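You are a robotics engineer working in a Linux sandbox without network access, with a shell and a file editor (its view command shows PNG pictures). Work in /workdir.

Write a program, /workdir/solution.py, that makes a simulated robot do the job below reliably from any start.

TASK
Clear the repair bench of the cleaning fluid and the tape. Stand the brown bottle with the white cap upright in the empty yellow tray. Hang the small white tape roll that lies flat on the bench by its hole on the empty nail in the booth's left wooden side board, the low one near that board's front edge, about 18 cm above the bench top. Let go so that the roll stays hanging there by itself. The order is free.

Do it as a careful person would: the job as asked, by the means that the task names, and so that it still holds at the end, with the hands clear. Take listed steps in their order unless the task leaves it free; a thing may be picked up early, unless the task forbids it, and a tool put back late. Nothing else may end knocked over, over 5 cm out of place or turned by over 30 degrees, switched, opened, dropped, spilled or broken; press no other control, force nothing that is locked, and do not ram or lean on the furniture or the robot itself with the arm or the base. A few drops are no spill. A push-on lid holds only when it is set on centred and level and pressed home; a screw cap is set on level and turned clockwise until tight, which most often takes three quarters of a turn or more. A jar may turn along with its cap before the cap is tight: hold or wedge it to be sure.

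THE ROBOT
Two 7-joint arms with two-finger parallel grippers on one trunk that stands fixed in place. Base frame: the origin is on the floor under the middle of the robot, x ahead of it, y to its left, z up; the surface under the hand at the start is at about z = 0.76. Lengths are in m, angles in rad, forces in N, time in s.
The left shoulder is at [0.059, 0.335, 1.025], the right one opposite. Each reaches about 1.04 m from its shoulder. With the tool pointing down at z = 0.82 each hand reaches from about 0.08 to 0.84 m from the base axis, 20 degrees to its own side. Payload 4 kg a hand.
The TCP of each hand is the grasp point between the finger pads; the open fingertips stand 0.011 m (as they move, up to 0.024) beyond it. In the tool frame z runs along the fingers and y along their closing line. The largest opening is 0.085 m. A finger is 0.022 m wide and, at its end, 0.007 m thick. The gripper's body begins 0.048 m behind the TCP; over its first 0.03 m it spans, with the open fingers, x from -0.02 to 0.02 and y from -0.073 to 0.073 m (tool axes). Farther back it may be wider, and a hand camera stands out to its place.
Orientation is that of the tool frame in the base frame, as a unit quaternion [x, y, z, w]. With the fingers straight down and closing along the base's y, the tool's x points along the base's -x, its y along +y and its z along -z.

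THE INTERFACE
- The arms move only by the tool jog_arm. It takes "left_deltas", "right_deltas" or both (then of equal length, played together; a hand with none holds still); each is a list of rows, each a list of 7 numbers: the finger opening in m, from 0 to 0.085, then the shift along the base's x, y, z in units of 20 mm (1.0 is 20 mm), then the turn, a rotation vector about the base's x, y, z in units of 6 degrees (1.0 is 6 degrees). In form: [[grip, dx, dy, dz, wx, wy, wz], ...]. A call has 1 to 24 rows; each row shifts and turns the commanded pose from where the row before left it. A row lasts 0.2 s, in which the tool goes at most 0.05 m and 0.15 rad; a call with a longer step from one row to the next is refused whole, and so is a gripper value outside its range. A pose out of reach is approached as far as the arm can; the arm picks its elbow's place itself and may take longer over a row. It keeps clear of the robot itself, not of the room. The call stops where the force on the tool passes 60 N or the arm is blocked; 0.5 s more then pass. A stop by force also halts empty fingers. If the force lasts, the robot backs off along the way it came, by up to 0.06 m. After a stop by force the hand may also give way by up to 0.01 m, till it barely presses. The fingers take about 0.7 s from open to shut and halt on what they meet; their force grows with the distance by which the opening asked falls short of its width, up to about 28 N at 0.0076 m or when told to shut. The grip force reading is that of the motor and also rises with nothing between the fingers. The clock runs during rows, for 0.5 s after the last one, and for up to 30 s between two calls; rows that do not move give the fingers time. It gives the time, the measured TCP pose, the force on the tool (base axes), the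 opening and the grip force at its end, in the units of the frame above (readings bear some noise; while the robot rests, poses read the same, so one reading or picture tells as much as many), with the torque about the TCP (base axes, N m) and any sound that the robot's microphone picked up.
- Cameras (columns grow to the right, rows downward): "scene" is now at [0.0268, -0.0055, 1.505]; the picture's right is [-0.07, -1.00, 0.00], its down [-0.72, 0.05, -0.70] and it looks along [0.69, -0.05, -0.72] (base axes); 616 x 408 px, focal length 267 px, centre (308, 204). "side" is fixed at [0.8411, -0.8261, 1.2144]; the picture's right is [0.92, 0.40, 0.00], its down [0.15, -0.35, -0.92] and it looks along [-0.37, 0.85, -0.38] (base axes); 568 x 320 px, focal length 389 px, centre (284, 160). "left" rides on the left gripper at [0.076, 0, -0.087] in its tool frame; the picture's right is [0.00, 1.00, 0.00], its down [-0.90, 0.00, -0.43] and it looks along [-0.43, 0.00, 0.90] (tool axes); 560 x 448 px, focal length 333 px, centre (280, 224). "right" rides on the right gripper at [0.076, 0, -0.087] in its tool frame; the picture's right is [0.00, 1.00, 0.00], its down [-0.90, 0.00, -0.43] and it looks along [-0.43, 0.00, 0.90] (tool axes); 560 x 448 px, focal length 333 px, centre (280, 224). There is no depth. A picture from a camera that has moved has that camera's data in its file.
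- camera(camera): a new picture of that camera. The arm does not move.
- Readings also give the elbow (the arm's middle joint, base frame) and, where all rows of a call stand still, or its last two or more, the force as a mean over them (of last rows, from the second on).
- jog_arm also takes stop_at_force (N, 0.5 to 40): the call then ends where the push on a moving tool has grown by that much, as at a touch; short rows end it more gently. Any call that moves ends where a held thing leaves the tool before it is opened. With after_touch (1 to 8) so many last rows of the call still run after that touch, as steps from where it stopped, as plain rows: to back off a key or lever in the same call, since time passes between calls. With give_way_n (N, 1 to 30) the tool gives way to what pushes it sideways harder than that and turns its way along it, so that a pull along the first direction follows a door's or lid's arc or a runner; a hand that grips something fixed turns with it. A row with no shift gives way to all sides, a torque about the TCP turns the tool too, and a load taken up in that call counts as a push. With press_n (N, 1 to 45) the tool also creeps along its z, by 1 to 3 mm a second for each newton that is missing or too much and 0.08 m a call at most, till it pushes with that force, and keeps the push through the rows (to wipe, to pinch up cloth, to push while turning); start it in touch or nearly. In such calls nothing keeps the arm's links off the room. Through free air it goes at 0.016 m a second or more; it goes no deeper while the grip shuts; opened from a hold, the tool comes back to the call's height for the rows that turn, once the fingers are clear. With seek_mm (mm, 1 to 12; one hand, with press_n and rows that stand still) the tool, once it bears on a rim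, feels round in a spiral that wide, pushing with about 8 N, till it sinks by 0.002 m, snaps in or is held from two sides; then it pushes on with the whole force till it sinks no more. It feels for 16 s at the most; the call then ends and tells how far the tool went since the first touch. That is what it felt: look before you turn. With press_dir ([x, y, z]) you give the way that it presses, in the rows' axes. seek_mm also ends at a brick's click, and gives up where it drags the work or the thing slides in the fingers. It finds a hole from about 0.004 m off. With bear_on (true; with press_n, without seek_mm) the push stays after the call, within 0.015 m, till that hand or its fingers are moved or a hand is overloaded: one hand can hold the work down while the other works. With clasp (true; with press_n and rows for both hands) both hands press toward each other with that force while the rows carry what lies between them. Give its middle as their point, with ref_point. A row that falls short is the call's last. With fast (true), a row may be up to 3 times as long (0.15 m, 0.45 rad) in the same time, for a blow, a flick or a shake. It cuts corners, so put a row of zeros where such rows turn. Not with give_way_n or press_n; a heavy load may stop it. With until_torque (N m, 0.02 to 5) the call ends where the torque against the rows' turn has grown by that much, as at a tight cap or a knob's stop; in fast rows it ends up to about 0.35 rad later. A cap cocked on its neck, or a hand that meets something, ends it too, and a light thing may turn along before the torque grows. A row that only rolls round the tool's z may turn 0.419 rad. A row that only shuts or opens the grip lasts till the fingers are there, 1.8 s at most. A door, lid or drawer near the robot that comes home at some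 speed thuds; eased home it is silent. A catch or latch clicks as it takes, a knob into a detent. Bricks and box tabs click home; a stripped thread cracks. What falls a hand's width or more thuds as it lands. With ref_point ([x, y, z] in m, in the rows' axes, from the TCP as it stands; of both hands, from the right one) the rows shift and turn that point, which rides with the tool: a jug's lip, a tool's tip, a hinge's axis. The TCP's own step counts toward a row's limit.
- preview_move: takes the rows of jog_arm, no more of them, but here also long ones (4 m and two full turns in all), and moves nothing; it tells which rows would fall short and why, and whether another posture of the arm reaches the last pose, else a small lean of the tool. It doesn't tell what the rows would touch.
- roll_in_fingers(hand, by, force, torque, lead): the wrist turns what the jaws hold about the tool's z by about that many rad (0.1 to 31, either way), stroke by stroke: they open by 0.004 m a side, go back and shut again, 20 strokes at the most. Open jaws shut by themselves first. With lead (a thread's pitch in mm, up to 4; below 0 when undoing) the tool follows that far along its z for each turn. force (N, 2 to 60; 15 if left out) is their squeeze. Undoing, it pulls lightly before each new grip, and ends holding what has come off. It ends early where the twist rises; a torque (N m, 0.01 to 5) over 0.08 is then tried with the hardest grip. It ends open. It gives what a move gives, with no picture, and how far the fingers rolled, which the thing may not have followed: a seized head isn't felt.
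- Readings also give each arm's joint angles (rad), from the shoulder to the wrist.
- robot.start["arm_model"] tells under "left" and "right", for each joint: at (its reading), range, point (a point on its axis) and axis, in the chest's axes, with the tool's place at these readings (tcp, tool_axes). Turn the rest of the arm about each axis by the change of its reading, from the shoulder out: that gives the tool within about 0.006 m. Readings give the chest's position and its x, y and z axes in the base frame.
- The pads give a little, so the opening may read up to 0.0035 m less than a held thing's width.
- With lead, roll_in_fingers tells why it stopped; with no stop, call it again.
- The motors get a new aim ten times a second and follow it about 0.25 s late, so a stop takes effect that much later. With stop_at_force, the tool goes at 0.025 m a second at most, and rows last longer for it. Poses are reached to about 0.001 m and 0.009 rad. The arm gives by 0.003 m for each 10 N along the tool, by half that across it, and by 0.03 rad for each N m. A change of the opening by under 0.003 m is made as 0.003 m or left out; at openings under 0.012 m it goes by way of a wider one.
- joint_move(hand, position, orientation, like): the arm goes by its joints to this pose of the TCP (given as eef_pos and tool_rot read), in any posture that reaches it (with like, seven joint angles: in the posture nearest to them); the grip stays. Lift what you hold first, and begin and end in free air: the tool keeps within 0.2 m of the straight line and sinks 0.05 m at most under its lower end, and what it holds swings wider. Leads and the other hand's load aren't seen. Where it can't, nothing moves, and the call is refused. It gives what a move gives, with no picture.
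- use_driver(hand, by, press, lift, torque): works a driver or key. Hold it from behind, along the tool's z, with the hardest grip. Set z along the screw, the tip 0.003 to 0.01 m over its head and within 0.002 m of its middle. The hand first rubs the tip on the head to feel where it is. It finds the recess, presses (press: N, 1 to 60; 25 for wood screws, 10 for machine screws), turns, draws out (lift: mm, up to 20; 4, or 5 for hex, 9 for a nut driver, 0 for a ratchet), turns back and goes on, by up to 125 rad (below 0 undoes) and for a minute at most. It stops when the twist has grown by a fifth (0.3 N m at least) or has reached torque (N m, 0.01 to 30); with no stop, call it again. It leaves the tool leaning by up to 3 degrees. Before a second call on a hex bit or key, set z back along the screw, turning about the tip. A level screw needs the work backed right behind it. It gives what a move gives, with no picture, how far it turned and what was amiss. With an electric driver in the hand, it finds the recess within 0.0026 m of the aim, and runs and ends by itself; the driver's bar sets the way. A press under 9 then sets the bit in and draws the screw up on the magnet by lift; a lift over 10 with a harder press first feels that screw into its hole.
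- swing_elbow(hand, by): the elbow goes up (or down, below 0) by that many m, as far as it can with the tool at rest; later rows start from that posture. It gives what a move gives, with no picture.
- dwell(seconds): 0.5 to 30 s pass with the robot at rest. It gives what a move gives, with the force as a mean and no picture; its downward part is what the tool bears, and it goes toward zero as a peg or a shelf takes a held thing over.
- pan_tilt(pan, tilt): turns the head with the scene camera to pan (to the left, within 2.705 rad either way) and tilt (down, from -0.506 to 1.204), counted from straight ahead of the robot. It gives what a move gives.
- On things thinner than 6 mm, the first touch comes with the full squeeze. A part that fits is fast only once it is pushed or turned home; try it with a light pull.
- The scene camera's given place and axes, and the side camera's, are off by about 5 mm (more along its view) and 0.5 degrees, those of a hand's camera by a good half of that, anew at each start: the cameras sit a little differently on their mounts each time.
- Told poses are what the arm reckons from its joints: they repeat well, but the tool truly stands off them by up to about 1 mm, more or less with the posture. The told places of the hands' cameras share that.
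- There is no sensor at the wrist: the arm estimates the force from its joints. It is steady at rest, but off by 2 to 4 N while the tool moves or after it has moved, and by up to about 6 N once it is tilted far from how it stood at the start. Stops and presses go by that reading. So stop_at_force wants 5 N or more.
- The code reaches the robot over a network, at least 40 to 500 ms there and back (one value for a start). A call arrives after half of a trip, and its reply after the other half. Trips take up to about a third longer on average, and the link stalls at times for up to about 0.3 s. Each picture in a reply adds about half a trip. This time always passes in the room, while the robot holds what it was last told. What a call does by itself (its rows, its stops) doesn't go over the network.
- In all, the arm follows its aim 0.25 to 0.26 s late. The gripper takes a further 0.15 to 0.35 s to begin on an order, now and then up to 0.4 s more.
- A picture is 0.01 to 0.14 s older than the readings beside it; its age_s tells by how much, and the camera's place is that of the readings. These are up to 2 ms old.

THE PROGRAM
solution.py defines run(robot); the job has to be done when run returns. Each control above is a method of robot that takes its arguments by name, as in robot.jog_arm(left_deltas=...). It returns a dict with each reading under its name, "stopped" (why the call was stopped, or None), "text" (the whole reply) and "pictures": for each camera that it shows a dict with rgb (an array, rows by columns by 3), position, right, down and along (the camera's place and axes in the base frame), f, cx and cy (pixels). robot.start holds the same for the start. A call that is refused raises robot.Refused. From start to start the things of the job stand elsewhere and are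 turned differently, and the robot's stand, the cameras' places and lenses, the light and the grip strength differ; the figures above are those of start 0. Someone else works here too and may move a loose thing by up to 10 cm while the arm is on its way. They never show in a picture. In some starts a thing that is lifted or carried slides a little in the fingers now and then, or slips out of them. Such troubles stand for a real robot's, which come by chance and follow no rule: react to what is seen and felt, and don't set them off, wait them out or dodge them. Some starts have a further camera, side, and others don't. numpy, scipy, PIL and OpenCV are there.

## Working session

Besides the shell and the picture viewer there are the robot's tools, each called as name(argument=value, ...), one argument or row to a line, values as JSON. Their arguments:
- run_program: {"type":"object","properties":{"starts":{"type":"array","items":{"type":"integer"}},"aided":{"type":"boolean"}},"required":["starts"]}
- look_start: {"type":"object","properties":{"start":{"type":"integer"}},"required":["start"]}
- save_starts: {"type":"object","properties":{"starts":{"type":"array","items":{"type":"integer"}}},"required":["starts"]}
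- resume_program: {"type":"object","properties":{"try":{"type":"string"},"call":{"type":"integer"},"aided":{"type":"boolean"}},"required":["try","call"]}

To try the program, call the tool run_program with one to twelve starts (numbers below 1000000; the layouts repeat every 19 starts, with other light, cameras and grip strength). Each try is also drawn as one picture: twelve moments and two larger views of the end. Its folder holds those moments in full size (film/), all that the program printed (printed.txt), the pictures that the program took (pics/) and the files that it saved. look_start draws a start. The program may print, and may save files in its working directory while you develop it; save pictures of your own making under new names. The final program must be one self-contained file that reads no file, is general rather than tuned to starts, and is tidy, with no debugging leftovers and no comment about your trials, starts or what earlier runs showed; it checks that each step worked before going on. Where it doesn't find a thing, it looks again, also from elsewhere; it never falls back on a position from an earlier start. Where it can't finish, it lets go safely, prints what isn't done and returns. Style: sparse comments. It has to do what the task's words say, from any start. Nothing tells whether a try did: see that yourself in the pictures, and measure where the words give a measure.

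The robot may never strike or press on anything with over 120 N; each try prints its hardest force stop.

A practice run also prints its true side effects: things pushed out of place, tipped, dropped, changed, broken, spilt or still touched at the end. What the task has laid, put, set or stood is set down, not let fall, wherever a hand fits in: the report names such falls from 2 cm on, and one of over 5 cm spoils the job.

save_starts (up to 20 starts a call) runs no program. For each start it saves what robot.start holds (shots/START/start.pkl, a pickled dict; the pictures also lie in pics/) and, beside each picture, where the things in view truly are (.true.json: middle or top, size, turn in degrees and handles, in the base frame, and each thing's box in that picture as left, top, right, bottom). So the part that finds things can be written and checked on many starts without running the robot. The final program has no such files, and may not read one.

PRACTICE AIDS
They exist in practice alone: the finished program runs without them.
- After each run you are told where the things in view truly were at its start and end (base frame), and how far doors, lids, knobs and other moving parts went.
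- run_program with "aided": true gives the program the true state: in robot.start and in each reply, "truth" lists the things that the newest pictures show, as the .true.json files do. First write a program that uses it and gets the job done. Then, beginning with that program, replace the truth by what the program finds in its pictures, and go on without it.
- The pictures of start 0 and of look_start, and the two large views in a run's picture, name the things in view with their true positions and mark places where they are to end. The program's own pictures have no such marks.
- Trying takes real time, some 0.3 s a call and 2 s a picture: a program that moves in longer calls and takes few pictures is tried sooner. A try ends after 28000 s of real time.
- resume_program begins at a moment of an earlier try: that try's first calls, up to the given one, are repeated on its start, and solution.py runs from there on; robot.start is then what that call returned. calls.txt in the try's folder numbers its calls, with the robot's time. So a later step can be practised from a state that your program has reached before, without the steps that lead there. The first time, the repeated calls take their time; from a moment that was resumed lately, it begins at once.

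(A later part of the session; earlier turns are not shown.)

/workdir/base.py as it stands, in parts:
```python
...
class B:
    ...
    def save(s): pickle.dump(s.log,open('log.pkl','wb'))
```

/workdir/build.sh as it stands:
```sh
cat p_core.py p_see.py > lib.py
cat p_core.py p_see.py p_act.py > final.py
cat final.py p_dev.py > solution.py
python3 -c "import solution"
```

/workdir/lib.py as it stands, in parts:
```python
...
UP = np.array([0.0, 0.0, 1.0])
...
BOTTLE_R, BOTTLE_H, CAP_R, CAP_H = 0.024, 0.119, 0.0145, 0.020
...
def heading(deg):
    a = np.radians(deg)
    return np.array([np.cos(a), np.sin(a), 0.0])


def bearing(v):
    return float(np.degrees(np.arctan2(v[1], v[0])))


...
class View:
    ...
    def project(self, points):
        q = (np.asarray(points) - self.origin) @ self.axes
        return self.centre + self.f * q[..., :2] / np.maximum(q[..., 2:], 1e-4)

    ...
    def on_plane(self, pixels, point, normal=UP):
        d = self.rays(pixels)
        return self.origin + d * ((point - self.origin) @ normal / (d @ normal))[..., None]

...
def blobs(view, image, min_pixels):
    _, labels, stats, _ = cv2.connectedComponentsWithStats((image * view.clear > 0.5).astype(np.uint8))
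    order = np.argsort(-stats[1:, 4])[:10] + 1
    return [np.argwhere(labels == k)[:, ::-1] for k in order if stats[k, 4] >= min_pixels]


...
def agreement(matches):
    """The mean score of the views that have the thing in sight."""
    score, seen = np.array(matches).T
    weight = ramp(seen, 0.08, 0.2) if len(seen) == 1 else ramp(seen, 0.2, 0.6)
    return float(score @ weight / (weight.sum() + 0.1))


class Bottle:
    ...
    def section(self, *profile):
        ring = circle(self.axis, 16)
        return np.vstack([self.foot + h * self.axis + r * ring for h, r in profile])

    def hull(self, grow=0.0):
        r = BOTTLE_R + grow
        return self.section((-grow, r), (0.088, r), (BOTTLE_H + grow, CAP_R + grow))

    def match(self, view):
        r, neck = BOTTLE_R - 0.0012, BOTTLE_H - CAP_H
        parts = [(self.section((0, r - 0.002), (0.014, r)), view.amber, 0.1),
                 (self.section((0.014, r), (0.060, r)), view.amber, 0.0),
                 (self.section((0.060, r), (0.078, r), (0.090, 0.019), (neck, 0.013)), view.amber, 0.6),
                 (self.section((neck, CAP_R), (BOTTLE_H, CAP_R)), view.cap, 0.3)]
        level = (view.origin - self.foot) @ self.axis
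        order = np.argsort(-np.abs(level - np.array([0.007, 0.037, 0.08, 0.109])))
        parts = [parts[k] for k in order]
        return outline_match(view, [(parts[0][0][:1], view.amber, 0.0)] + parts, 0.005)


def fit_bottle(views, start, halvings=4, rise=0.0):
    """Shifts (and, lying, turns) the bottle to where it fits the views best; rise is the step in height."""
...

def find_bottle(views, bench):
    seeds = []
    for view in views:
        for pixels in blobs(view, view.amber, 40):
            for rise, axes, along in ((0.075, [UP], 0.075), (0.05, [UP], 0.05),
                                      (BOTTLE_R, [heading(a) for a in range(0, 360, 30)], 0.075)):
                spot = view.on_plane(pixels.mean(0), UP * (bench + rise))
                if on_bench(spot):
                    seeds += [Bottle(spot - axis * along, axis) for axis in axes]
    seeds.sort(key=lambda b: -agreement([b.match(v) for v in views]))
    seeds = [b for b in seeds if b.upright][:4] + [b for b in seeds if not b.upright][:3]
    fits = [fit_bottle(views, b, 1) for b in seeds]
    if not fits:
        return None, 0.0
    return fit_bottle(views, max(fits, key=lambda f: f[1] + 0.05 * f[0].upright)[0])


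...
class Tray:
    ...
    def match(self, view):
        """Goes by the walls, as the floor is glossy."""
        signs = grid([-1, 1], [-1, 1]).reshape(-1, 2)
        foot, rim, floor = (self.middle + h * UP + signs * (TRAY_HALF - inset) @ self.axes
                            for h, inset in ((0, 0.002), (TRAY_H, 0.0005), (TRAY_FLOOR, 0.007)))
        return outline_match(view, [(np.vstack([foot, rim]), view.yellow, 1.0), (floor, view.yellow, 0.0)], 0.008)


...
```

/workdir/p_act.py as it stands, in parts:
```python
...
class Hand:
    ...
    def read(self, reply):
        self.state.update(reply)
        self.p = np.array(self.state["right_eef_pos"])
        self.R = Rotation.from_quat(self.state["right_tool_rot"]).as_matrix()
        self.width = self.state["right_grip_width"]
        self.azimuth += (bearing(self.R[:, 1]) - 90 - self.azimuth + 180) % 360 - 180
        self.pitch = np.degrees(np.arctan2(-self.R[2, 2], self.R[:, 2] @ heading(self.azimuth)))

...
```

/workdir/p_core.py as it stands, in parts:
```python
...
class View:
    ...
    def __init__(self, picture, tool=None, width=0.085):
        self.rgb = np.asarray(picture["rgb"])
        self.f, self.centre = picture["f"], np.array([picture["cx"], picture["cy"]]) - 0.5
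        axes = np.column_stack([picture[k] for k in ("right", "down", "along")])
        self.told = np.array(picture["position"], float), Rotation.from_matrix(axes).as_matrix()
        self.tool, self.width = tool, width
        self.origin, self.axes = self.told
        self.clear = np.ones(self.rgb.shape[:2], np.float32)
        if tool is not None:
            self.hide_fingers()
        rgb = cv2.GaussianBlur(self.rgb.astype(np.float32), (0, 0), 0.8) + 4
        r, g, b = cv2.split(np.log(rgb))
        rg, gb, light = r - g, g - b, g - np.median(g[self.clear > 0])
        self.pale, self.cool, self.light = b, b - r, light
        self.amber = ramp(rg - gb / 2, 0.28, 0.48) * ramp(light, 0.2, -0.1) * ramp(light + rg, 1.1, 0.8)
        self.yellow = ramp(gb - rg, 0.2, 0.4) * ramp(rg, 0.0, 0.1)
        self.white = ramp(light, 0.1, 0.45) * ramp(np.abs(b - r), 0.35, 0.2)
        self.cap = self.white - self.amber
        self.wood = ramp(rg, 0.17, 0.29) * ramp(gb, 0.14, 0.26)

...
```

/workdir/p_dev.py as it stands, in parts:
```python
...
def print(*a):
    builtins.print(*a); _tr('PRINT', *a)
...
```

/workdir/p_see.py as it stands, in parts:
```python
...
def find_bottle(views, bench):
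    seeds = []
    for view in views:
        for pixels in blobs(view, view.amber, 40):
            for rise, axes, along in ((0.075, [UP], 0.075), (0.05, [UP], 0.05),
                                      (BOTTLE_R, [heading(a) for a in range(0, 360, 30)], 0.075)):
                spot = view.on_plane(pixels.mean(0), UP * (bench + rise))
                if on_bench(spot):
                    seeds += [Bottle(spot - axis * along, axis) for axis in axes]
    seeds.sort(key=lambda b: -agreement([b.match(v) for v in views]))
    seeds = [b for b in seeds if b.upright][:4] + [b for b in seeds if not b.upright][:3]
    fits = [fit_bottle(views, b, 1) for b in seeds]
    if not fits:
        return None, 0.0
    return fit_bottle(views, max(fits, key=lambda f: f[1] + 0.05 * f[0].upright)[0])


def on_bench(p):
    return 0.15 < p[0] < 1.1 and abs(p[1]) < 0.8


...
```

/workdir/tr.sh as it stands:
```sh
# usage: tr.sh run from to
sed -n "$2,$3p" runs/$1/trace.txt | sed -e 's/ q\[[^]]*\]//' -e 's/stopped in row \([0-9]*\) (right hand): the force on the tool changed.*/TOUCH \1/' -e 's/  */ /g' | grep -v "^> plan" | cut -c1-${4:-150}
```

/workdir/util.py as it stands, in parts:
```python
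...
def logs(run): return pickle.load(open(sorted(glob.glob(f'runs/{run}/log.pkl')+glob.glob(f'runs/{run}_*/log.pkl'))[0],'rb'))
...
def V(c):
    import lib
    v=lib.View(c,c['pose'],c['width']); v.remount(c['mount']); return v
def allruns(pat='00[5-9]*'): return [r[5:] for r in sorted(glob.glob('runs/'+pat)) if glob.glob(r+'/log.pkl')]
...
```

run_program(
  starts=[56,57,58,59,60,61],
  aided=true,
)

```text
start 56: the program ran to its end; ended at 335 s after 237 calls; force stops 0; side effects: none; picture: runs/013_start56/film.png
truly, at the start (base frame, m): solvent bottle middle [0.671, 0.033, 0.818], turned -167.0 degrees; yellow parts tray top [0.484, -0.26, 0.763], turned -21.0 degrees; paper tape roll middle [0.475, 0.0, 0.767], turned -90.0 degrees; paper tape roll nail top [0.691, 0.235, 0.936], turned 0.0 degrees; charging lead middle [0.633, 0.218, 1.067]; charging lead middle [0.634, 0.236, 1.068]; parts tray middle [0.484, -0.26, 0.77], turned -21.0 degrees; broken headset band middle [0.68, 0.192, 1.064], turned -90.0 degrees; charging lead plug middle [0.631, 0.218, 0.919], turned 0.0 degrees; charging lead plug middle [0.633, 0.236, 0.922], turned 3.0 degrees; string middle [0.649, 0.248, 0.927]; earbud cord middle [0.72, 0.168, 1.117]; data cable middle [0.6, -0.107, 0.762]; earbud middle [0.721, 0.167, 1.019], turned 117.0 degrees; data cable USB plug middle [0.604, -0.381, 0.764], turned -90.0 degrees; sim tray middle [0.663, -0.304, 0.761], turned -169.0 degrees
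truly, at the end (base frame, m): solvent bottle middle [0.486, -0.258, 0.822], turned -150.0 degrees; yellow parts tray top [0.484, -0.26, 0.763], turned -21.0 degrees; paper tape roll middle [0.691, 0.235, 0.923], turned -180.0 degrees; paper tape roll nail top [0.691, 0.235, 0.936], turned 0.0 degrees; solvent bottle cap middle [0.486, -0.258, 0.873], turned -150.0 degrees; data cable middle [0.6, -0.107, 0.762]; parts tray middle [0.484, -0.26, 0.77], turned -21.0 degrees; broken headset band middle [0.68, 0.192, 1.064], turned -90.0 degrees; earbud middle [0.721, 0.167, 1.019], turned 117.0 degrees; charging lead middle [0.633, 0.218, 1.067]; earbud cord middle [0.72, 0.168, 1.117]; tweezer leg middle [0.742, -0.101, 0.764], turned to -0.0 degrees (shut 0.0, open 3.0); charging lead middle [0.634, 0.236, 1.068]; tweezers middle [0.747, -0.088, 0.761], turned 68.0 degrees; speaker module middle [0.751, -0.152, 0.763], turned -155.0 degrees; data cable USB plug middle [0.604, -0.381, 0.764], turned -90.0 degrees
truly, parts that move: soldering station dial turns from 0 (shut) to 140 (open) degrees: 0 at the start, 0 to 0 on the way, 0 at the end; tweezer leg turns from 0 (shut) to 3 (open) degrees: -0 at the start, -0 to -0 on the way, -0 at the end; display flex connector turns from 0 (shut) to 115 (open) degrees: -0 at the start, -0 to -0 on the way, -0 at the end; battery flex connector turns from 0 (shut) to 115 (open) degrees: -0 at the start, -0 to -0 on the way, -0 at the end
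Trying again: induced drop
Trying again: it slipped out of the fingers
Trying again: induced drop
Trying again: the arm fell short of its aim
Trying again: the arm fell short of its aim
The bottle stands in the tray.
The tape roll hangs on the nail.

start 57: the program ran to its end; ended at 239 s after 144 calls; force stops 0; side effects: none; picture: runs/013_start57/film.png
truly, at the start (base frame, m): solvent bottle middle [0.867, 0.122, 0.818], turned -90.0 degrees; yellow parts tray top [0.504, -0.308, 0.763], turned 128.0 degrees; paper tape roll middle [0.475, 0.0, 0.767], turned -90.0 degrees; paper tape roll nail top [0.691, 0.235, 0.936], turned 0.0 degrees; charging lead middle [0.633, 0.218, 1.067]; charging lead middle [0.634, 0.236, 1.068]; broken headset band middle [0.68, 0.192, 1.064], turned -90.0 degrees; parts tray middle [0.504, -0.308, 0.77], turned 128.0 degrees; charging lead plug middle [0.631, 0.218, 0.919], turned 0.0 degrees; charging lead plug middle [0.633, 0.236, 0.922], turned 3.0 degrees; earbud cord middle [0.72, 0.168, 1.117]; string middle [0.649, 0.248, 0.927]; earbud middle [0.721, 0.167, 1.019], turned 117.0 degrees; data cable middle [0.6, -0.107, 0.762]; data cable USB plug middle [0.604, -0.381, 0.764], turned -90.0 degrees; sim tray middle [0.663, -0.304, 0.761], turned -169.0 degrees
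truly, at the end (base frame, m): solvent bottle middle [0.501, -0.309, 0.822], turned -50.0 degrees; yellow parts tray top [0.504, -0.308, 0.763], turned 128.0 degrees; paper tape roll middle [0.691, 0.235, 0.923], turned 179.0 degrees; paper tape roll nail top [0.691, 0.235, 0.936], turned 0.0 degrees; solvent bottle cap middle [0.501, -0.309, 0.873], turned -50.0 degrees; data cable middle [0.6, -0.107, 0.762]; parts tray middle [0.504, -0.308, 0.77], turned 128.0 degrees; broken headset band middle [0.68, 0.192, 1.064], turned -90.0 degrees; earbud middle [0.721, 0.167, 1.019], turned 117.0 degrees; charging lead middle [0.633, 0.218, 1.067]; earbud cord middle [0.72, 0.168, 1.117]; tweezer leg middle [0.742, -0.101, 0.764], turned to -0.0 degrees (shut 0.0, open 3.0); charging lead middle [0.634, 0.236, 1.068]; tweezers middle [0.747, -0.088, 0.761], turned 68.0 degrees; speaker module middle [0.751, -0.152, 0.763], turned -155.0 degrees; data cable USB plug middle [0.604, -0.381, 0.764], turned -90.0 degrees
truly, parts that move: soldering station dial turns from 0 (shut) to 140 (open) degrees: 0 at the start, 0 to 0 on the way, 0 at the end; tweezer leg turns from 0 (shut) to 3 (open) degrees: -0 at the start, -0 to -0 on the way, -0 at the end; display flex connector turns from 0 (shut) to 115 (open) degrees: -0 at the start, -0 to -0 on the way, -0 at the end
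Trying again: induced drop
Trying again: induced drop
The bottle stands in the tray.
The tape roll hangs on the nail.

start 58: the program ran to its end; ended at 289 s after 210 calls; force stops 0; side effects: none; picture: runs/013_start58/film.png
truly, at the start (base frame, m): solvent bottle middle [0.67, 0.078, 0.818], turned -72.0 degrees; yellow parts tray top [0.717, -0.218, 0.763], turned -177.0 degrees; paper tape roll middle [0.475, 0.0, 0.767], turned -90.0 degrees; paper tape roll nail top [0.691, 0.235, 0.936], turned 0.0 degrees; charging lead middle [0.634, 0.236, 1.068]; charging lead middle [0.633, 0.218, 1.067]; broken headset band middle [0.68, 0.192, 1.064], turned -90.0 degrees; charging lead plug middle [0.633, 0.236, 0.922], turned 3.0 degrees; charging lead plug middle [0.631, 0.218, 0.919], turned 0.0 degrees; string middle [0.649, 0.248, 0.927]; earbud cord middle [0.72, 0.168, 1.117]; earbud middle [0.721, 0.167, 1.019], turned 117.0 degrees; charging lead middle [0.755, 0.178, 1.001]; charging lead middle [0.768, 0.198, 1.004]; charging lead middle [0.773, 0.237, 0.993]; charging lead middle [0.777, 0.225, 1.001]
truly, at the end (base frame, m): solvent bottle middle [0.729, -0.207, 0.822], turned -90.0 degrees; yellow parts tray top [0.717, -0.218, 0.763], turned -177.0 degrees; paper tape roll middle [0.692, 0.233, 0.923], turned -180.0 degrees; paper tape roll nail top [0.691, 0.235, 0.936], turned 0.0 degrees; solvent bottle cap middle [0.729, -0.207, 0.873], turned -90.0 degrees; data cable middle [0.6, -0.107, 0.762]; parts tray middle [0.717, -0.218, 0.77], turned -177.0 degrees; broken headset band middle [0.68, 0.192, 1.064], turned -90.0 degrees; earbud middle [0.721, 0.167, 1.019], turned 117.0 degrees; charging lead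 middle [0.633, 0.218, 1.067]; tweezer leg middle [0.742, -0.101, 0.764], turned to -0.0 degrees (shut 0.0, open 3.0); earbud cord middle [0.72, 0.168, 1.117]; charging lead middle [0.634, 0.236, 1.068]; tweezers middle [0.747, -0.088, 0.761], turned 68.0 degrees; speaker module middle [0.751, -0.152, 0.763], turned -155.0 degrees; data cable USB plug middle [0.604, -0.381, 0.764], turned -90.0 degrees
truly, parts that move: tweezer leg turns from 0 (shut) to 3 (open) degrees: -0 at the start, -0 to -0 on the way, -0 at the end; soldering station dial turns from 0 (shut) to 140 (open) degrees: 0 at the start, 0 to 0 on the way, 0 at the end; display flex connector turns from 0 (shut) to 115 (open) degrees: -0 at the start, -0 to -0 on the way, -0 at the end
Trying again: induced drop
Trying again: induced drop
The bottle stands in the tray.
The tape roll hangs on the nail.

start 59: the program ran to its end; ended at 316 s after 178 calls; force stops 0; side effects: none; picture: runs/013_start59/film.png
truly, at the start (base frame, m): solvent bottle middle [0.917, 0.072, 0.818], turned -90.0 degrees; yellow parts tray top [0.544, -0.207, 0.763], turned 64.0 degrees; paper tape roll middle [0.525, -0.05, 0.767], turned -90.0 degrees; paper tape roll nail top [0.741, 0.185, 0.936], turned 0.0 degrees; charging lead middle [0.683, 0.168, 1.067]; charging lead middle [0.684, 0.186, 1.068]; charging lead plug middle [0.681, 0.168, 0.919], turned 0.0 degrees; charging lead plug middle [0.683, 0.186, 0.922], turned 3.0 degrees; parts tray middle [0.544, -0.207, 0.77], turned 64.0 degrees; string middle [0.699, 0.198, 0.927]; broken headset band middle [0.73, 0.142, 1.064], turned -90.0 degrees; data cable middle [0.65, -0.157, 0.762]; earbud middle [0.771, 0.117,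 1.019], turned 117.0 degrees; earbud cord middle [0.77, 0.118, 1.117]; charging lead middle [0.805, 0.128, 1.001]; data cable USB plug middle [0.654, -0.431, 0.764], turned -90.0 degrees
truly, at the end (base frame, m): solvent bottle middle [0.543, -0.207, 0.822], turned -62.0 degrees; yellow parts tray top [0.544, -0.207, 0.763], turned 64.0 degrees; paper tape roll middle [0.741, 0.185, 0.923], turned -180.0 degrees; paper tape roll nail top [0.741, 0.185, 0.936], turned 0.0 degrees; solvent bottle cap middle [0.543, -0.207, 0.873], turned -62.0 degrees; parts tray middle [0.544, -0.207, 0.77], turned 64.0 degrees; data cable middle [0.65, -0.157, 0.762]; charging lead middle [0.683, 0.168, 1.067]; broken headset band middle [0.73, 0.142, 1.064], turned -90.0 degrees; charging lead middle [0.684, 0.186, 1.068]; earbud middle [0.771, 0.117, 1.019], turned 117.0 degrees; earbud cord middle [0.77, 0.118, 1.117]; charging lead plug middle [0.681, 0.168, 0.919], turned 0.0 degrees; charging lead plug middle [0.683, 0.186, 0.922], turned 3.0 degrees; charging lead middle [0.805, 0.128, 1.001]; string middle [0.699, 0.198, 0.927]
truly, parts that move: soldering station dial turns from 0 (shut) to 140 (open) degrees: 0 at the start, 0 to 0 on the way, 0 at the end; tweezer leg turns from 0 (shut) to 3 (open) degrees: -0 at the start, -0 to -0 on the way, -0 at the end; display flex connector turns from 0 (shut) to 115 (open) degrees: -0 at the start, -0 to -0 on the way, -0 at the end; battery flex connector turns from 0 (shut) to 115 (open) degrees: -0 at the start, -0 to -0 on the way, -0 at the end
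Trying again: induced drop
Trying again: it slipped out of the fingers
Trying again: induced drop
The bottle stands in the tray.
The tape roll hangs on the nail.

start 60: the program ran to its end; ended at 519 s after 379 calls; force stops 0; side effects: solvent bottle tipped; paste pot tipped; paste pot was pushed out of place; paste pot was pushed out of place; picture: runs/013_start60/film.png
truly, at the start (base frame, m): solvent bottle middle [0.867, 0.122, 0.818], turned -90.0 degrees; yellow parts tray top [0.518, -0.095, 0.763], turned -168.0 degrees; paper tape roll middle [0.475, 0.0, 0.767], turned -90.0 degrees; paper tape roll nail top [0.691, 0.235, 0.936], turned 0.0 degrees; charging lead middle [0.634, 0.236, 1.068]; charging lead middle [0.633, 0.218, 1.067]; broken headset band middle [0.68, 0.192, 1.064], turned -90.0 degrees; charging lead plug middle [0.633, 0.236, 0.922], turned 3.0 degrees; charging lead plug middle [0.631, 0.218, 0.919], turned 0.0 degrees; string middle [0.649, 0.248, 0.927]; earbud cord middle [0.72, 0.168, 1.117]; earbud middle [0.721, 0.167, 1.019], turned 117.0 degrees; parts tray middle [0.518, -0.095, 0.77], turned -168.0 degrees; charging lead middle [0.755, 0.179, 1.001]; charging lead middle [0.768, 0.198, 1.004]; charging lead middle [0.773, 0.237, 0.993]
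truly, at the end (base frame, m): solvent bottle middle [0.813, 0.085, 0.79], turned -38.0 degrees; yellow parts tray top [0.518, -0.095, 0.763], turned -168.0 degrees; paper tape roll middle [0.691, 0.235, 0.923], turned 180.0 degrees; paper tape roll nail top [0.691, 0.235, 0.936], turned 0.0 degrees; parts tray middle [0.518, -0.095, 0.77], turned -168.0 degrees; data cable middle [0.6, -0.107, 0.762]; broken headset band middle [0.68, 0.192, 1.064], turned -90.0 degrees; earbud middle [0.721, 0.167, 1.019], turned 117.0 degrees; charging lead middle [0.633, 0.218, 1.067]; earbud cord middle [0.72, 0.168, 1.117]; tweezer leg middle [0.742, -0.101, 0.764], turned to -0.0 degrees (shut 0.0, open 3.0); charging lead middle [0.634, 0.236, 1.068]; tweezers middle [0.747, -0.088, 0.761], turned 68.0 degrees; speaker module middle [0.751, -0.152, 0.763], turned -155.0 degrees; data cable USB plug middle [0.604, -0.381, 0.764], turned -90.0 degrees; stencil pouch middle [0.719, -0.29, 0.761], turned -179.0 degrees
truly, parts that move: tweezer leg turns from 0 (shut) to 3 (open) degrees: -0 at the start, -0 to -0 on the way, -0 at the end; soldering station dial turns from 0 (shut) to 140 (open) degrees: 0 at the start, 0 to 0 on the way, 0 at the end; display flex connector turns from 0 (shut) to 115 (open) degrees: -0 at the start, -0 to -0 on the way, -0 at the end; battery flex connector turns from 0 (shut) to 115 (open) degrees: -0 at the start, -0 to -0 on the way, -0 at the end
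Trying again: the bottle has slid in the fingers
While recovering: induced drop
Trying again: the arm fell short of its aim
Trying again: the arm fell short of its aim
Trying again: it slipped out of the fingers
Trying again: the arm fell short of its aim
Trying again: the arm fell short of its aim
Trying again: the arm fell short of its aim
Trying again: the arm fell short of its aim
Trying again: it slipped out of the fingers
Trying again: induced drop
Trying again: the arm fell short of its aim
Trying again: the arm fell short of its aim
Trying again: the arm fell short of its aim
Trying again: the arm fell short of its aim
Trying again: the arm fell short of its aim
Trying again: the arm fell short of its aim
Trying again: the arm fell short of its aim
Trying again: the arm fell short of its aim
Not done: the bottle is not in the tray.
The tape roll hangs on the nail.

start 61: the program ran to its end; ended at 387 s after 278 calls; force stops 0; side effects: solvent bottle tipped; solvent bottle was dropped, not set down; picture: runs/013_start61/film.png
truly, at the start (base frame, m): solvent bottle middle [0.68, 0.094, 0.818], turned -19.0 degrees; yellow parts tray top [0.519, -0.056, 0.763], turned -171.0 degrees; paper tape roll middle [0.475, 0.05, 0.767], turned -90.0 degrees; paper tape roll nail top [0.691, 0.285, 0.936], turned 0.0 degrees; charging lead middle [0.633, 0.268, 1.067]; charging lead middle [0.634, 0.286, 1.068]; broken headset band middle [0.68, 0.242, 1.064], turned -90.0 degrees; charging lead plug middle [0.633, 0.286, 0.922], turned 3.0 degrees; charging lead plug middle [0.631, 0.268, 0.919], turned 0.0 degrees; string middle [0.649, 0.298, 0.927]; earbud cord middle [0.72, 0.218, 1.117]; earbud middle [0.721, 0.217, 1.019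], turned 117.0 degrees; charging lead middle [0.755, 0.228, 1.001]; charging lead middle [0.768, 0.248, 1.004]; charging lead middle [0.773, 0.287, 0.993]; charging lead middle [0.777, 0.26, 1.003]
truly, at the end (base frame, m): solvent bottle middle [0.669, 0.015, 0.784], turned 131.0 degrees; yellow parts tray top [0.519, -0.056, 0.763], turned -171.0 degrees; paper tape roll middle [0.691, 0.285, 0.923], turned -180.0 degrees; paper tape roll nail top [0.691, 0.285, 0.936], turned 0.0 degrees; parts tray middle [0.519, -0.056, 0.77], turned -171.0 degrees; data cable middle [0.6, -0.057, 0.762]; charging lead middle [0.634, 0.286, 1.068]; data cable USB plug middle [0.604, -0.331, 0.764], turned -90.0 degrees; charging lead middle [0.633, 0.268, 1.067]; stencil pouch middle [0.719, -0.24, 0.761], turned -179.0 degrees; speaker module middle [0.751, -0.102, 0.763], turned -155.0 degrees; soldering station middle [0.711, -0.312, 0.783], turned -90.0 degrees; tweezer leg middle [0.742, -0.051, 0.764], turned to -0.0 degrees (shut 0.0, open 3.0); solvent bottle cap middle [0.708, 0.048, 0.784], turned 131.0 degrees; tweezers middle [0.747, -0.038, 0.761], turned 68.0 degrees; pry spatula middle [0.766, -0.099, 0.76], turned -161.0 degrees
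truly, parts that move: soldering station dial turns from 0 (shut) to 140 (open) degrees: 0 at the start, 0 to 0 on the way, 0 at the end; tweezer leg turns from 0 (shut) to 3 (open) degrees: -0 at the start, -0 to -0 on the way, -0 at the end; display flex connector turns from 0 (shut) to 115 (open) degrees: -0 at the start, -0 to -0 on the way, -0 at the end
Trying again: induced drop
Trying again: the bottle or the tray is not where it was
Trying again: the bottle or the tray is not where it was
Trying again: the bottle or the tray is not where it was
Trying again: the bottle or the tray is not where it was
Trying again: the bottle or the tray is not where it was
Trying again: the bottle or the tray is not where it was
Trying again: the bottle or the tray is not where it was
Trying again: induced drop
Trying again: the bottle or the tray is not where it was
Trying again: the bottle or the tray is not where it was
Trying again: the bottle or the tray is not where it was
Trying again: the bottle or the tray is not where it was
Trying again: the bottle or the tray is not where it was
Trying again: the bottle or the tray is not where it was
Trying again: the bottle or the tray is not where it was
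Trying again: the bottle or the tray is not where it was
Not done: the bottle is not in the tray.
The tape roll hangs on the nail.
```

```bash
cd /workdir && for s in 56 57 58 59 60 61; do echo == $s; grep -c right_bottle runs/013_start$s/trace.txt;  grep -A12 FAULT runs/013_start$s/trace.txt | grep -E "FAULT|true (solvent|paper tape roll \[)|find_" | cut -c1-110; done; echo; n=$(grep -n "FAULT topple" runs/013_start61/trace.txt | cut -d: -f1); sh tr.sh 013_start61 $n $((n+45)) 110
```

```text
== 56
0
FAULT topple 0.1695692845079676 [ 0.6389 -0.0195  0.8946] 47.6868771390985 88.13656657042795
        true solvent bottle [ 0.62  -0.047  0.82 ] 5 -161.0
    find_bottle (Bottle([ 0.6242 -0.047   0.7618],up),0.624)
FAULT roll 0.6946414361984772 [0.6266 0.0449 0.9856] 89.98774404696672 47.645487137539746
        true paper tape roll [0.627 0.063 0.767] 0 -90.0
    find_flat_roll ([0.7648 0.106  0.7689],0.319)
== 57
0
FAULT topple 0.41682596037785 [ 0.6799 -0.0879  0.8969] 85.2667501027731 82.6810687466528
        true solvent bottle [ 0.683 -0.126  0.818] 0 -50.0
    find_bottle (Bottle([ 0.6833 -0.1249  0.7615],up),0.525)
FAULT roll 0.17880384801742033 [0.5131 0.0176 0.9747] 89.60048126220317 93.89061600401541
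        true paper tape roll [0.517 0.019 0.767] 0 -91.0
    find_flat_roll ([0.5165 0.02   0.7686],0.989)
== 58
4
FAULT topple 0.7585745082815342 [ 0.7045 -0.1507  0.8933] 78.34307427782122 35.94253427270408
        true solvent bottle [ 0.692 -0.058  0.784] 90 10.0
    find_bottle (Bottle([ 0.729  -0.1713  0.7826],112),0.666)
FAULT roll 0.6658904058170939 [0.6232 0.0772 0.9812] 89.97932131145123 49.97830526877617
        true paper tape roll [0.623 0.107 0.767] 0 -62.0
    find_flat_roll ([0.6238 0.1065 0.766 ],0.859)
== 59
0
FAULT topple 0.40015901859693404 [ 0.7265 -0.0739  0.8944] 71.21681982459509 77.930580517937
        true solvent bottle [ 0.717 -0.108  0.818] 0 -64.0
    find_bottle (Bottle([ 0.7154 -0.1075  0.7609],up),0.615)
FAULT roll 0.29641922305723234 [ 0.6031 -0.0594  0.9756] 90.08579403895746 83.10516334776524
        true paper tape roll [ 0.603 -0.055  0.767] 0 -119.0
    find_flat_roll ([ 0.6015 -0.056   0.7679],0.981)
== 60
1
FAULT topple 0.5455652547173598 [0.8658 0.1206 0.9085] 30.679248909157508 31.16473823946803
        true solvent bottle [0.805 0.094 0.79 ] 90 -50.0
    find_bottle (Bottle([0.8004 0.0856 0.76  ],up),0.244)
FAULT roll 0.48846682341838243 [0.5819 0.035  0.9793] 90.06249812352624 66.07659176033553
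        true paper tape roll [0.564 0.089 0.767] 0 -120.0
    find_flat_roll ([0.5645 0.09   0.7672],0.971)
== 61
0
FAULT topple 0.7295963577575583 [ 0.5604 -0.019   0.8957] 53.384714896436094 36.15766584315523
        true solvent bottle [0.652 0.033 0.784] 90 -49.0
        true solvent bottle [0.669 0.015 0.784] 90 131.0
    find_bottle (Bottle([0.7939 0.0664 0.7842],-63),0.331)
FAULT roll 0.7884478136437182 [0.6322 0.1053 0.9838] 87.6528235330668 39.325445121468015
        true paper tape roll [0.632 0.14  0.767] 0 -87.0
    find_bottle (None,0.000)
    find_flat_roll ([0.758  0.2173 0.7669],0.217)

FAULT topple 0.7295963577575583 [ 0.5604 -0.019 0.8957] 53.384714896436094 36.15766584315523
 true solvent bottle [0.652 0.033 0.784] 90 -49.0
62 [ 0.5605 -0.0191 0.8957] 53/36 w0.0768 F[0.4, 0.2, 1.0] heard: thud
 true solvent bottle [0.669 0.015 0.784] 90 131.0
64 [ 0.5605 -0.0191 0.8955] 53/36 w0.0768 F[0.4, 0.2, 1.0] 
PRINT Trying again: induced drop
> recover
64 [ 0.5605 -0.0191 0.8956] 53/36 w0.0768 F[0.5, 0.2, 1.1] 
66 [ 0.5225 -0.0717 0.9432] 53/36 w0.0768 F[1.0, 1.0, 1.7] 
 look 14
 find_bottle (Bottle([0.7939 0.0664 0.7842],-63),0.331)
> search
68 [ 0.5225 -0.0711 0.943 ] 53/36 w0.0852 F[0.5, 1.0, 2.0] 
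 look 15
70 [ 0.5229 -0.0717 0.9701] 53/36 w0.0852 F[-0.9, 1.0, 2.9] 
72 [ 0.6792 -0.1396 0.9702] 45/60 w0.0852 F[0.2, 0.8, 0.6] 
 look 16
 find_bottle (Bottle([ 0.5629 -0.0478 0.7842],23),0.480)
75 [ 0.6603 -0.1001 1.0006] 85/45 w0.0852 F[-1.3, 2.6, 1.4] 
 look 17
 find_bottle (Bottle([ 0.566 -0.0496 0.7842],26),0.490)
79 [ 0.5595 -0.1206 1.0497] 55/55 w0.0852 F[0.2, 1.0, 1.4] 
 look 18
 find_bottle (Bottle([ 0.5647 -0.0473 0.7842],24),0.528)
< search Bottle([ 0.5647 -0.0473 0.7842],24)
> bottle_stands_in_tray
< plan (45,65)
83 [ 0.5176 -0.0952 1.0194] 45/65 w0.0852 F[-0.9, 0.7, 0.2] 
 look 19
< plan (85,65)
85 [ 0.5588 -0.1143 1.0194] 85/65 w0.0852 F[-0.9, -0.2, 0.9] 
 look 20
 fit_bottle (Bottle([ 0.562 -0.0416 0.7842],19),0.541)
 find_bottle (Bottle([0.8118 0.0697 0.7842],-51),0.371)
< bottle_stands_in_tray False
PRINT Trying again: the bottle or the tray is not where it was
> recover
89 [ 0.5587 -0.1145 1.0192] 85/65 w0.0765 F[-1.3, 0.1, 0.9] 
90 [ 0.5587 -0.1145 1.0192] 85/65 w0.0765 F[-1.2, 0.1, 0.9] 
 look 21
 find_bottle (Bottle([ 0.5615 -0.0435 0.7842],20),0.506)
 look 22
 find_bottle (Bottle([0.8781 0.0621 0.7842],-108),0.340)
> search
```

```bash
cd /workdir && grep -B4 "fell short" runs/013_start56/trace.txt | cut -c1-200; echo; grep -B3 "fell short" runs/013_start60/trace.txt | cut -c1-200 | head -24
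```

```text
215 [0.6195 0.0668 0.9708] 160/110 w0.0307 q[ 0.8  0.9  0.1  0.8  0.2  1.3 -1.1] F[-1.7, 1.3, -0.6]   
        true paper tape roll [0.633 0.064 0.951] 16 -110.0
217 [0.6327 0.0647 0.9753] 147/93 w0.0307 q[ 0.6  1.2  0.1  0.  -0.   1.9 -1.2] F[-0.2, 1.7, -1.2]   right hand out of reach, approached as far as the arm can: row 4 (row 4: joint 4 at its end (1 is a
218 [0.6322 0.064  0.9745] 146/92 w0.0307 q[ 0.6  1.2  0.   0.  -0.   1.9 -1.2] F[-0.8, -0.5, -1.2]   right hand out of reach, approached as far as the arm can: row 1 (row 1: joint 4 at its end (1 is 
PRINT Trying again: the arm fell short of its aim
--
256 [0.6202 0.0657 0.9726] 160/110 w0.0307 q[ 0.8  0.9  0.2  0.8  0.2  1.3 -1.1] F[-3.0, 2.6, -2.2]   
        true paper tape roll [0.632 0.064 0.95 ] 20 -110.0
258 [0.6325 0.0635 0.9746] 146/93 w0.0307 q[ 0.6  1.2  0.1  0.  -0.1  1.9 -1.2] F[-1.8, -0.2, -0.7]   right hand out of reach, approached as far as the arm can: row 4 (row 4: joint 4 at its end (1 is 
259 [0.6323 0.0632 0.9752] 146/92 w0.0307 q[ 0.6  1.2  0.1  0.  -0.1  1.9 -1.2] F[-0.6, 2.6, -0.8]   right hand out of reach, approached as far as the arm can: row 1 (row 1: joint 4 at its end (1 is a
PRINT Trying again: the arm fell short of its aim

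    fit_bottle (Bottle([0.8488 0.1326 0.784 ],-139),0.773)
92 [0.785  0.0804 0.8162] 219/131 w0.0777 q[ 0.   1.5 -1.4  1.  -1.4 -0.8  2.6] F[-1.6, -2.2, 8.9]   
93 [0.7844 0.0829 0.8144] 219/130 w0.0792 q[ 0.1  1.5 -1.4  1.  -1.4 -0.8  2.6] F[-2.0, 1.9, 14.9]   
PRINT Trying again: the arm fell short of its aim
--
        true solvent bottle [0.829 0.087 0.79 ] 90 -27.0
144 [0.8066 0.0755 0.7986] 220/130 w0.0795 q[ 0.1  1.5 -1.5  0.9 -1.4 -0.8  2.8] F[0.3, -3.1, 22.2]   
144 [0.8066 0.0759 0.7981] 220/130 w0.0795 q[ 0.1  1.5 -1.5  0.9 -1.4 -0.8  2.8] F[4.7, -6.7, 26.5]   
PRINT Trying again: the arm fell short of its aim
--
    fit_bottle (Bottle([0.8483 0.1336 0.784 ],-127),0.805)
214 [0.7822 0.0491 0.8363] 232/130 w0.076 q[-0.1  1.5 -1.6  1.  -1.5 -0.9  3.1] F[0.5, -0.2, 1.8]   right hand out of reach, approached as far as the arm can: row 2 (row 2: joint 7 at its end (1 is at
214 [0.7842 0.0492 0.8343] 232/130 w0.076 q[-0.1  1.5 -1.6  1.  -1.6 -0.9  3.1] F[1.2, 0.0, 0.7]   right hand out of reach, approached as far as the arm can: row 1 (row 1: joint 7 at its end (1 is at 
PRINT Trying again: the arm fell short of its aim
--
    fit_bottle (Bottle([0.8479 0.1339 0.784 ],-126),0.801)
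263 [0.777  0.0402 0.8482] 232/130 w0.076 q[-0.1  1.5 -1.6  1.1 -1.5 -1.   3.1] F[0.4, -0.1, -0.3]   right hand out of reach, approached as far as the arm can: row 1 (row 1: joint 7 at its end (1 is a
264 [0.7779 0.0404 0.8457] 232/130 w0.076 q[-0.1  1.5 -1.6  1.  -1.5 -0.9  3.1] F[1.5, 0.0, -0.5]   right hand out of reach, approached as far as the arm can: row 1 (row 1: joint 7 at its end (1 is at
PRINT Trying again: the arm fell short of its aim
--
    fit_bottle (Bottle([0.8489 0.1354 0.784 ],-126),0.739)
273 [0.7539 0.0061 0.8965] 233/130 w0.076 q[-0.2  1.5 -1.7  1.2 -1.5 -1.   3.1] F[1.6, 0.5, -0.2]   right hand out of reach, approached as far as the arm can: row 2 (row 2: joint 7 at its end (1 is at
274 [0.7555 0.0075 0.8938] 233/130 w0.076 q[-0.2  1.5 -1.8  1.2 -1.5 -1.1  3.1] F[2.1, 1.2, 0.7]   right hand out of reach, approached as far as the arm can: row 1 (row 1: joint 7 at its end (1 is at 
PRINT Trying again: the arm fell short of its aim
```

```bash
cd /workdir && cat util.py | head -40; cat > t8.py <<'E'
from util import *
import lib, cv2
from PIL import Image
L=logs('013_start61')
ims=[]
for k in (14,16,17,18,19,20):
    v=V(L[k]); im=v.rgb.copy()
    am=(np.dstack([v.amber*v.clear]*3)*255).astype(np.uint8)
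    ims.append(np.vstack([cv2.resize(im,(224,179)),cv2.resize(am,(224,179))]))
Image.fromarray(np.hstack(ims)).save('v/a.png')
E
python3 t8.py
```

```text
import json,cv2,numpy as np
def load(f):
    d=json.load(open(f.replace('.png','.json')))
    d={k:(np.array(v) if isinstance(v,list) else v) for k,v in d.items()}
    d['rgb']=cv2.imread(f)[:,:,::-1].copy(); return d
def proj(c,P):
    d=np.asarray(P,float)-c['position']; z=d@c['along']
    return np.stack([c['cx']+c['f']*(d@c['right'])/z,c['cy']+c['f']*(d@c['down'])/z],-1)
def ray(c,u,v):
    d=c['along']+c['right']*(u-c['cx'])/c['f']+c['down']*(v-c['cy'])/c['f']; return d/np.linalg.norm(d)
def crop(c,P,r,s,gain=1):
    u,v=proj(c,P); im=c['rgb'][:,:,::-1]
    M=np.array([[s,0,(r-u+.5)*s-.5],[0,s,(r-v+.5)*s-.5]])
    o=cv2.warpAffine(im,M,(int(2*r*s),int(2*r*s)),flags=cv2.INTER_CUBIC)
    return np.clip(o*float(gain),0,255).astype(np.uint8)
import pickle,glob
def logs(run): return pickle.load(open(sorted(glob.glob(f'runs/{run}/log.pkl')+glob.glob(f'runs/{run}_*/log.pkl'))[0],'rb'))
def show(L,out='v/a.png',cols=6,scale=.58,tags=None):
    from mont import mont
    ims=[]
    for c in L:
        if tags and c['tag'] not in tags: continue
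        i=c['rgb'][:,:,::-1].copy(); cv2.putText(i,c['tag'],(5,30),0,1,(0,255,0),2); ims.append(i)
    mont(ims,out,cols,scale)
def V(c):
    import lib
    v=lib.View(c,c['pose'],c['width']); v.remount(c['mount']); return v
def allruns(pat='00[5-9]*'): return [r[5:] for r in sorted(glob.glob('runs/'+pat)) if glob.glob(r+'/log.pkl')]
def survey(L):
    import lib
    vs=[lib.View(c,c['pose'],c['width']) for c in L[:7]]
    for v in vs: v.remount(L[7]['mount'])
    return vs
```

View /workdir/v/a.png

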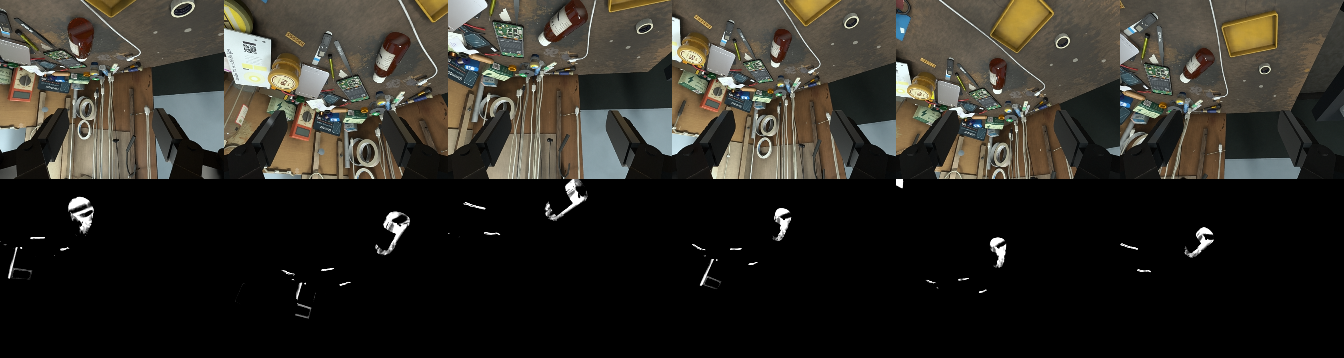

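```bash
cd /workdir && python3 - <<'E'
s=open('p_see.py').read()
a=s.index("        parts = [(self.section((0, r - 0.002)"); b=s.index("        level = (view.origin - self.foot)")
s=s[:a]+'''        base, label, shoulder = (0.1, 0.0, 0.6) if self.upright else LYW
        parts = [(self.section((0, r - 0.002), (0.014, r)), view.amber, base),
                 (self.section((0.014, r), (0.060, r)), view.amber, label),
                 (self.section((0.060, r), (0.078, r), (0.090, 0.019), (neck, 0.013)), view.amber, shoulder),
                 (self.section((neck, CAP_R), (BOTTLE_H, CAP_R)), view.cap, 0.3)]
'''+s[b:]
a=s.index("            for rise, axes, along in"); b=s.index("                spot = view.on_plane(pixels.mean(0), UP * (bench + rise))")
s=s[:a]+'''            for rise, axes, along in ((0.075, [UP], 0.075), (0.05, [UP], 0.05),
                                      (BOTTLE_R, level, 0.06), (BOTTLE_R, level, 0.025)):
'''+s[b:]
s=s.replace("def find_bottle(views, bench):\n    seeds = []","def find_bottle(views, bench):\n    seeds, level = [], [heading(a) for a in range(0, 360, 30)]")
open('p_see.py','w').write(s)
E
sh build.sh; cat > t9.py <<'E'
from util import *
import lib, sys
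from multiprocessing import Pool
def data():
    D=[]
    for r in allruns('01[2-9]*'):
        L=logs(r); n=0
        for k,c in enumerate(L):
            t=c['truth'].get('solvent bottle')
            if t and t.get('tilt',0)>80 and t['p'][2]<0.795:
                v=V(c); uv=v.project(t['p'])
                if 40<uv[0]<520 and 40<uv[1]<400 and v.clear[int(uv[1]),int(uv[0])] and c['width']>0.04 and not 0.043<c['width']<0.0478:
                    D.append((r,k,c,t['p']))
    D=D[::max(1,len(D)//70)]
    return D
def f(a):
    (r,k,c,p),w=a
    lib.LYW=w
    b,s=lib.find_bottle([V(c)],0.76)
    if b is None: return 1,0,0
    return np.linalg.norm((b.foot+b.axis*0.058-p)[:2]),s,b.upright
if __name__=='__main__':
    D=data(); print(len(D))
    for w in eval(sys.argv[1]):
        with Pool(8) as P: R=np.array(P.map(f,[(d,w) for d in D]),float)
        ok=(R[:,0]<0.015)&(R[:,2]==0)
        print(w,'ok',ok.sum(),'ok>.5',(ok&(R[:,1]>.5)).sum(),'bad>.5',(~ok&(R[:,1]>.5)).sum(),'badup',(~ok&(R[:,1]>.5)&(R[:,2]==1)).sum(),'ok scores',np.percentile(R[ok,1],[5,25,50]).round(2),'bad',np.percentile(R[~ok,1],[50,90,100]).round(2),'err',np.median(R[ok,0]).round(4))
E
nproc; OMP_NUM_THREADS=1 timeout 560 python3 t9.py "[(.1,0,.6),(.25,.2,.25),(.3,.3,.3),(.25,.4,.25),(.35,.15,.3)]"
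```

```text
2
85
(0.1, 0, 0.6) ok 23 ok>.5 23 bad>.5 28 badup 0 ok scores [0.62 0.66 0.75] bad [0.45 0.65 0.7 ] err 0.0033
(0.25, 0.2, 0.25) ok 27 ok>.5 22 bad>.5 8 badup 1 ok scores [0.43 0.59 0.71] bad [0.33 0.54 0.57] err 0.0022
(0.3, 0.3, 0.3) ok 44 ok>.5 38 bad>.5 11 badup 1 ok scores [0.48 0.56 0.7 ] bad [0.33 0.63 0.67] err 0.0022
(0.25, 0.4, 0.25) ok 43 ok>.5 37 bad>.5 11 badup 1 ok scores [0.46 0.55 0.69] bad [0.38 0.68 0.71] err 0.0024
(0.35, 0.15, 0.3) ok 31 ok>.5 26 bad>.5 8 badup 1 ok scores [0.46 0.62 0.77] bad [0.43 0.53 0.57] err 0.0021
```

```bash
cd /workdir && cat > t10.py <<'E'
from t9 import *
if __name__=='__main__':
    D=data(); w=eval(sys.argv[1]); lib.LYW=w
    with Pool(2) as P: R=np.array(P.map(f,[(d,w) for d in D]),float)
    bad=[i for i in range(len(D)) if R[i,0]>0.015 or R[i,2]]
    bad=bad[::max(1,len(bad)//16)][:16]
    ims=[]
    for i in bad:
        r,k,c,p=D[i]; v=V(c); b,s=lib.find_bottle([v],0.76)
        best=max((lib.fit_bottle([v],lib.Bottle(p-lib.heading(a)*.058,lib.heading(a)),1) for a in range(0,360,30)),key=lambda f:f[1])
        im=c['rgb'][:,:,::-1].copy()
        if b is not None: cv2.polylines(im,[cv2.convexHull(v.project(b.hull()).astype(np.int32))],True,(0,255,0),1)
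        u=v.project(p); rad=int(0.1*v.f/np.linalg.norm(p-v.origin))
        M=np.array([[80/rad,0,80-u[0]*80/rad],[0,80/rad,80-u[1]*80/rad]])
        a=cv2.warpAffine(im,M,(160,160)); m=cv2.warpAffine((np.dstack([v.white,v.amber,v.amber])*255).astype(np.uint8),M,(160,160))
        cv2.putText(a,'%s:%d %.2f/%.2f'%(r[-2:],k,s,best[1]),(2,12),0,.4,(0,255,255))
        ims.append(np.hstack([a,m]))
    while len(ims)%4: ims.append(ims[0]*0)
    cv2.imwrite('v/a.png',np.vstack([np.hstack(ims[i:i+4]) for i in range(0,len(ims),4)]))
E
OMP_NUM_THREADS=1 python3 t10.py "(.3,.3,.3)"
```

```text
(no output)
```

View /workdir/v/a.png

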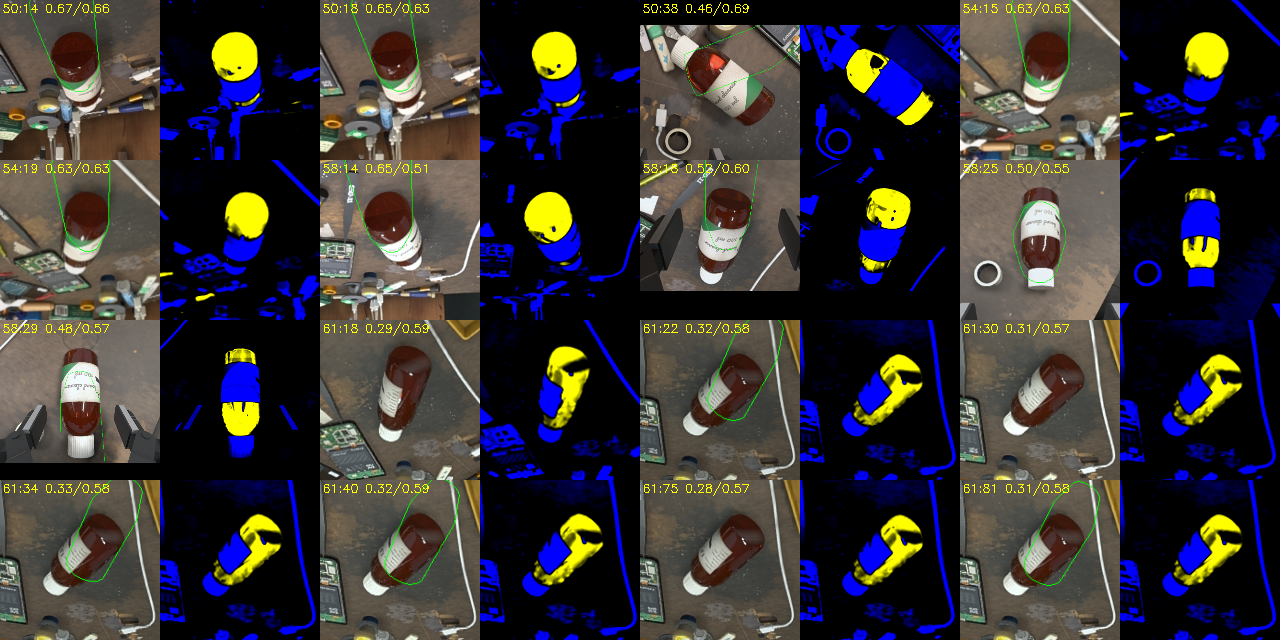

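```bash
cd /workdir && python3 - <<'E'
s=open('p_see.py').read()
s=s.replace("(self.section((0.014, r), (0.060, r)), view.amber, label)","(self.section((0.014, r), (0.060, r)), view.label, label)")
s=s.replace("""            for rise, axes, along in ((0.075, [UP], 0.075), (0.05, [UP], 0.05),
                                      (BOTTLE_R, level, 0.06), (BOTTLE_R, level, 0.025)):
                spot = view.on_plane(pixels.mean(0), UP * (bench + rise))
                if on_bench(spot):
                    seeds += [Bottle(spot - axis * along, axis) for axis in axes]
""","""            for rise, axes, alongs in ((0.075, [UP], [0.075]), (0.05, [UP], [0.05]), (0.03, level, [0.01, 0.04, 0.075])):
                spot = view.on_plane(pixels.mean(0), UP * (bench + rise))
                if on_bench(spot):
                    spot[2] -= 0 if len(axes) == 1 else rise - BOTTLE_R
                    seeds += [Bottle(spot - axis * along, axis) for axis in axes for along in alongs]
""")
s=s.replace("if not b.upright][:3]","if not b.upright][:5]")
open('p_see.py','w').write(s)
c=open('p_core.py').read()
c=c.replace("self.cap = self.white - self.amber","self.cap, self.label = self.white - self.amber, np.maximum(self.white, self.amber)")
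open('p_core.py','w').write(c)
E
sh build.sh; OMP_NUM_THREADS=1 timeout 570 python3 t9.py "[(.2,.3,.25),(.25,.25,.25),(.2,.4,.2),(.25,.3,.3)]"
```

```text
85
(0.2, 0.3, 0.25) ok 38 ok>.5 38 bad>.5 23 badup 0 ok scores [0.57 0.73 0.77] bad [0.5  0.56 0.64] err 0.0017
(0.25, 0.25, 0.25) ok 37 ok>.5 37 bad>.5 5 badup 0 ok scores [0.68 0.73 0.77] bad [0.45 0.52 0.61] err 0.0018
(0.2, 0.4, 0.2) ok 40 ok>.5 40 bad>.5 30 badup 0 ok scores [0.72 0.78 0.81] bad [0.56 0.64 0.68] err 0.0018
(0.25, 0.3, 0.3) ok 38 ok>.5 38 bad>.5 21 badup 0 ok scores [0.64 0.79 0.84] bad [0.49 0.57 0.67] err 0.0018
```

```bash
cd /workdir && cat > t11.py <<'E'
from util import *
import lib
from lib import *
lib.LYW=(.25,.25,.25)
c=logs('013_start61')[22]; v=V(c); p=c['truth']['solvent bottle']['p']
best=max((lib.fit_bottle([v],lib.Bottle(p-lib.heading(a)*.058,lib.heading(a)),1) for a in range(0,360,30)),key=lambda f:f[1])
print(best[0].foot,bearing(best[0].axis),best[1])
for px in blobs(v,v.amber,40):
    spot=v.on_plane(px.mean(0),UP*(0.79)); print(len(px),spot.round(3))
    spot[2]=.784
    sc=[(round(agreement([Bottle(spot-heading(a)*al,heading(a)).match(v)]),2),a,al) for a in range(0,360,30) for al in (.01,.04,.075)]
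    print(sorted(sc)[::-1][:5])
b,s=find_bottle([v],.76); print(b.foot,bearing(b.axis),s)
E
python3 t11.py
```

```text
[ 0.62492036 -0.02324586  0.784     ] 40.0 0.6383883411234075
1607 [ 0.645 -0.007  0.79 ]
[(0.31, 240, 0.04), (0.3, 30, 0.075), (0.25, 30, 0.04), (0.23, 240, 0.01), (0.23, 210, 0.04)]
202 [ 0.845 -0.006  0.79 ]
[(0.34, 300, 0.075), (0.28, 270, 0.075), (0.28, 240, 0.04), (0.28, 150, 0.075), (0.26, 120, 0.075)]
147 [0.867 0.095 0.79 ]
[(0.3, 60, 0.01), (0.2, 60, 0.04), (0.18, 210, 0.01), (0.15, 150, 0.075), (0.15, 0, 0.04)]
[0.687546   0.02888355 0.784     ] -139.375 0.423151281746951
```

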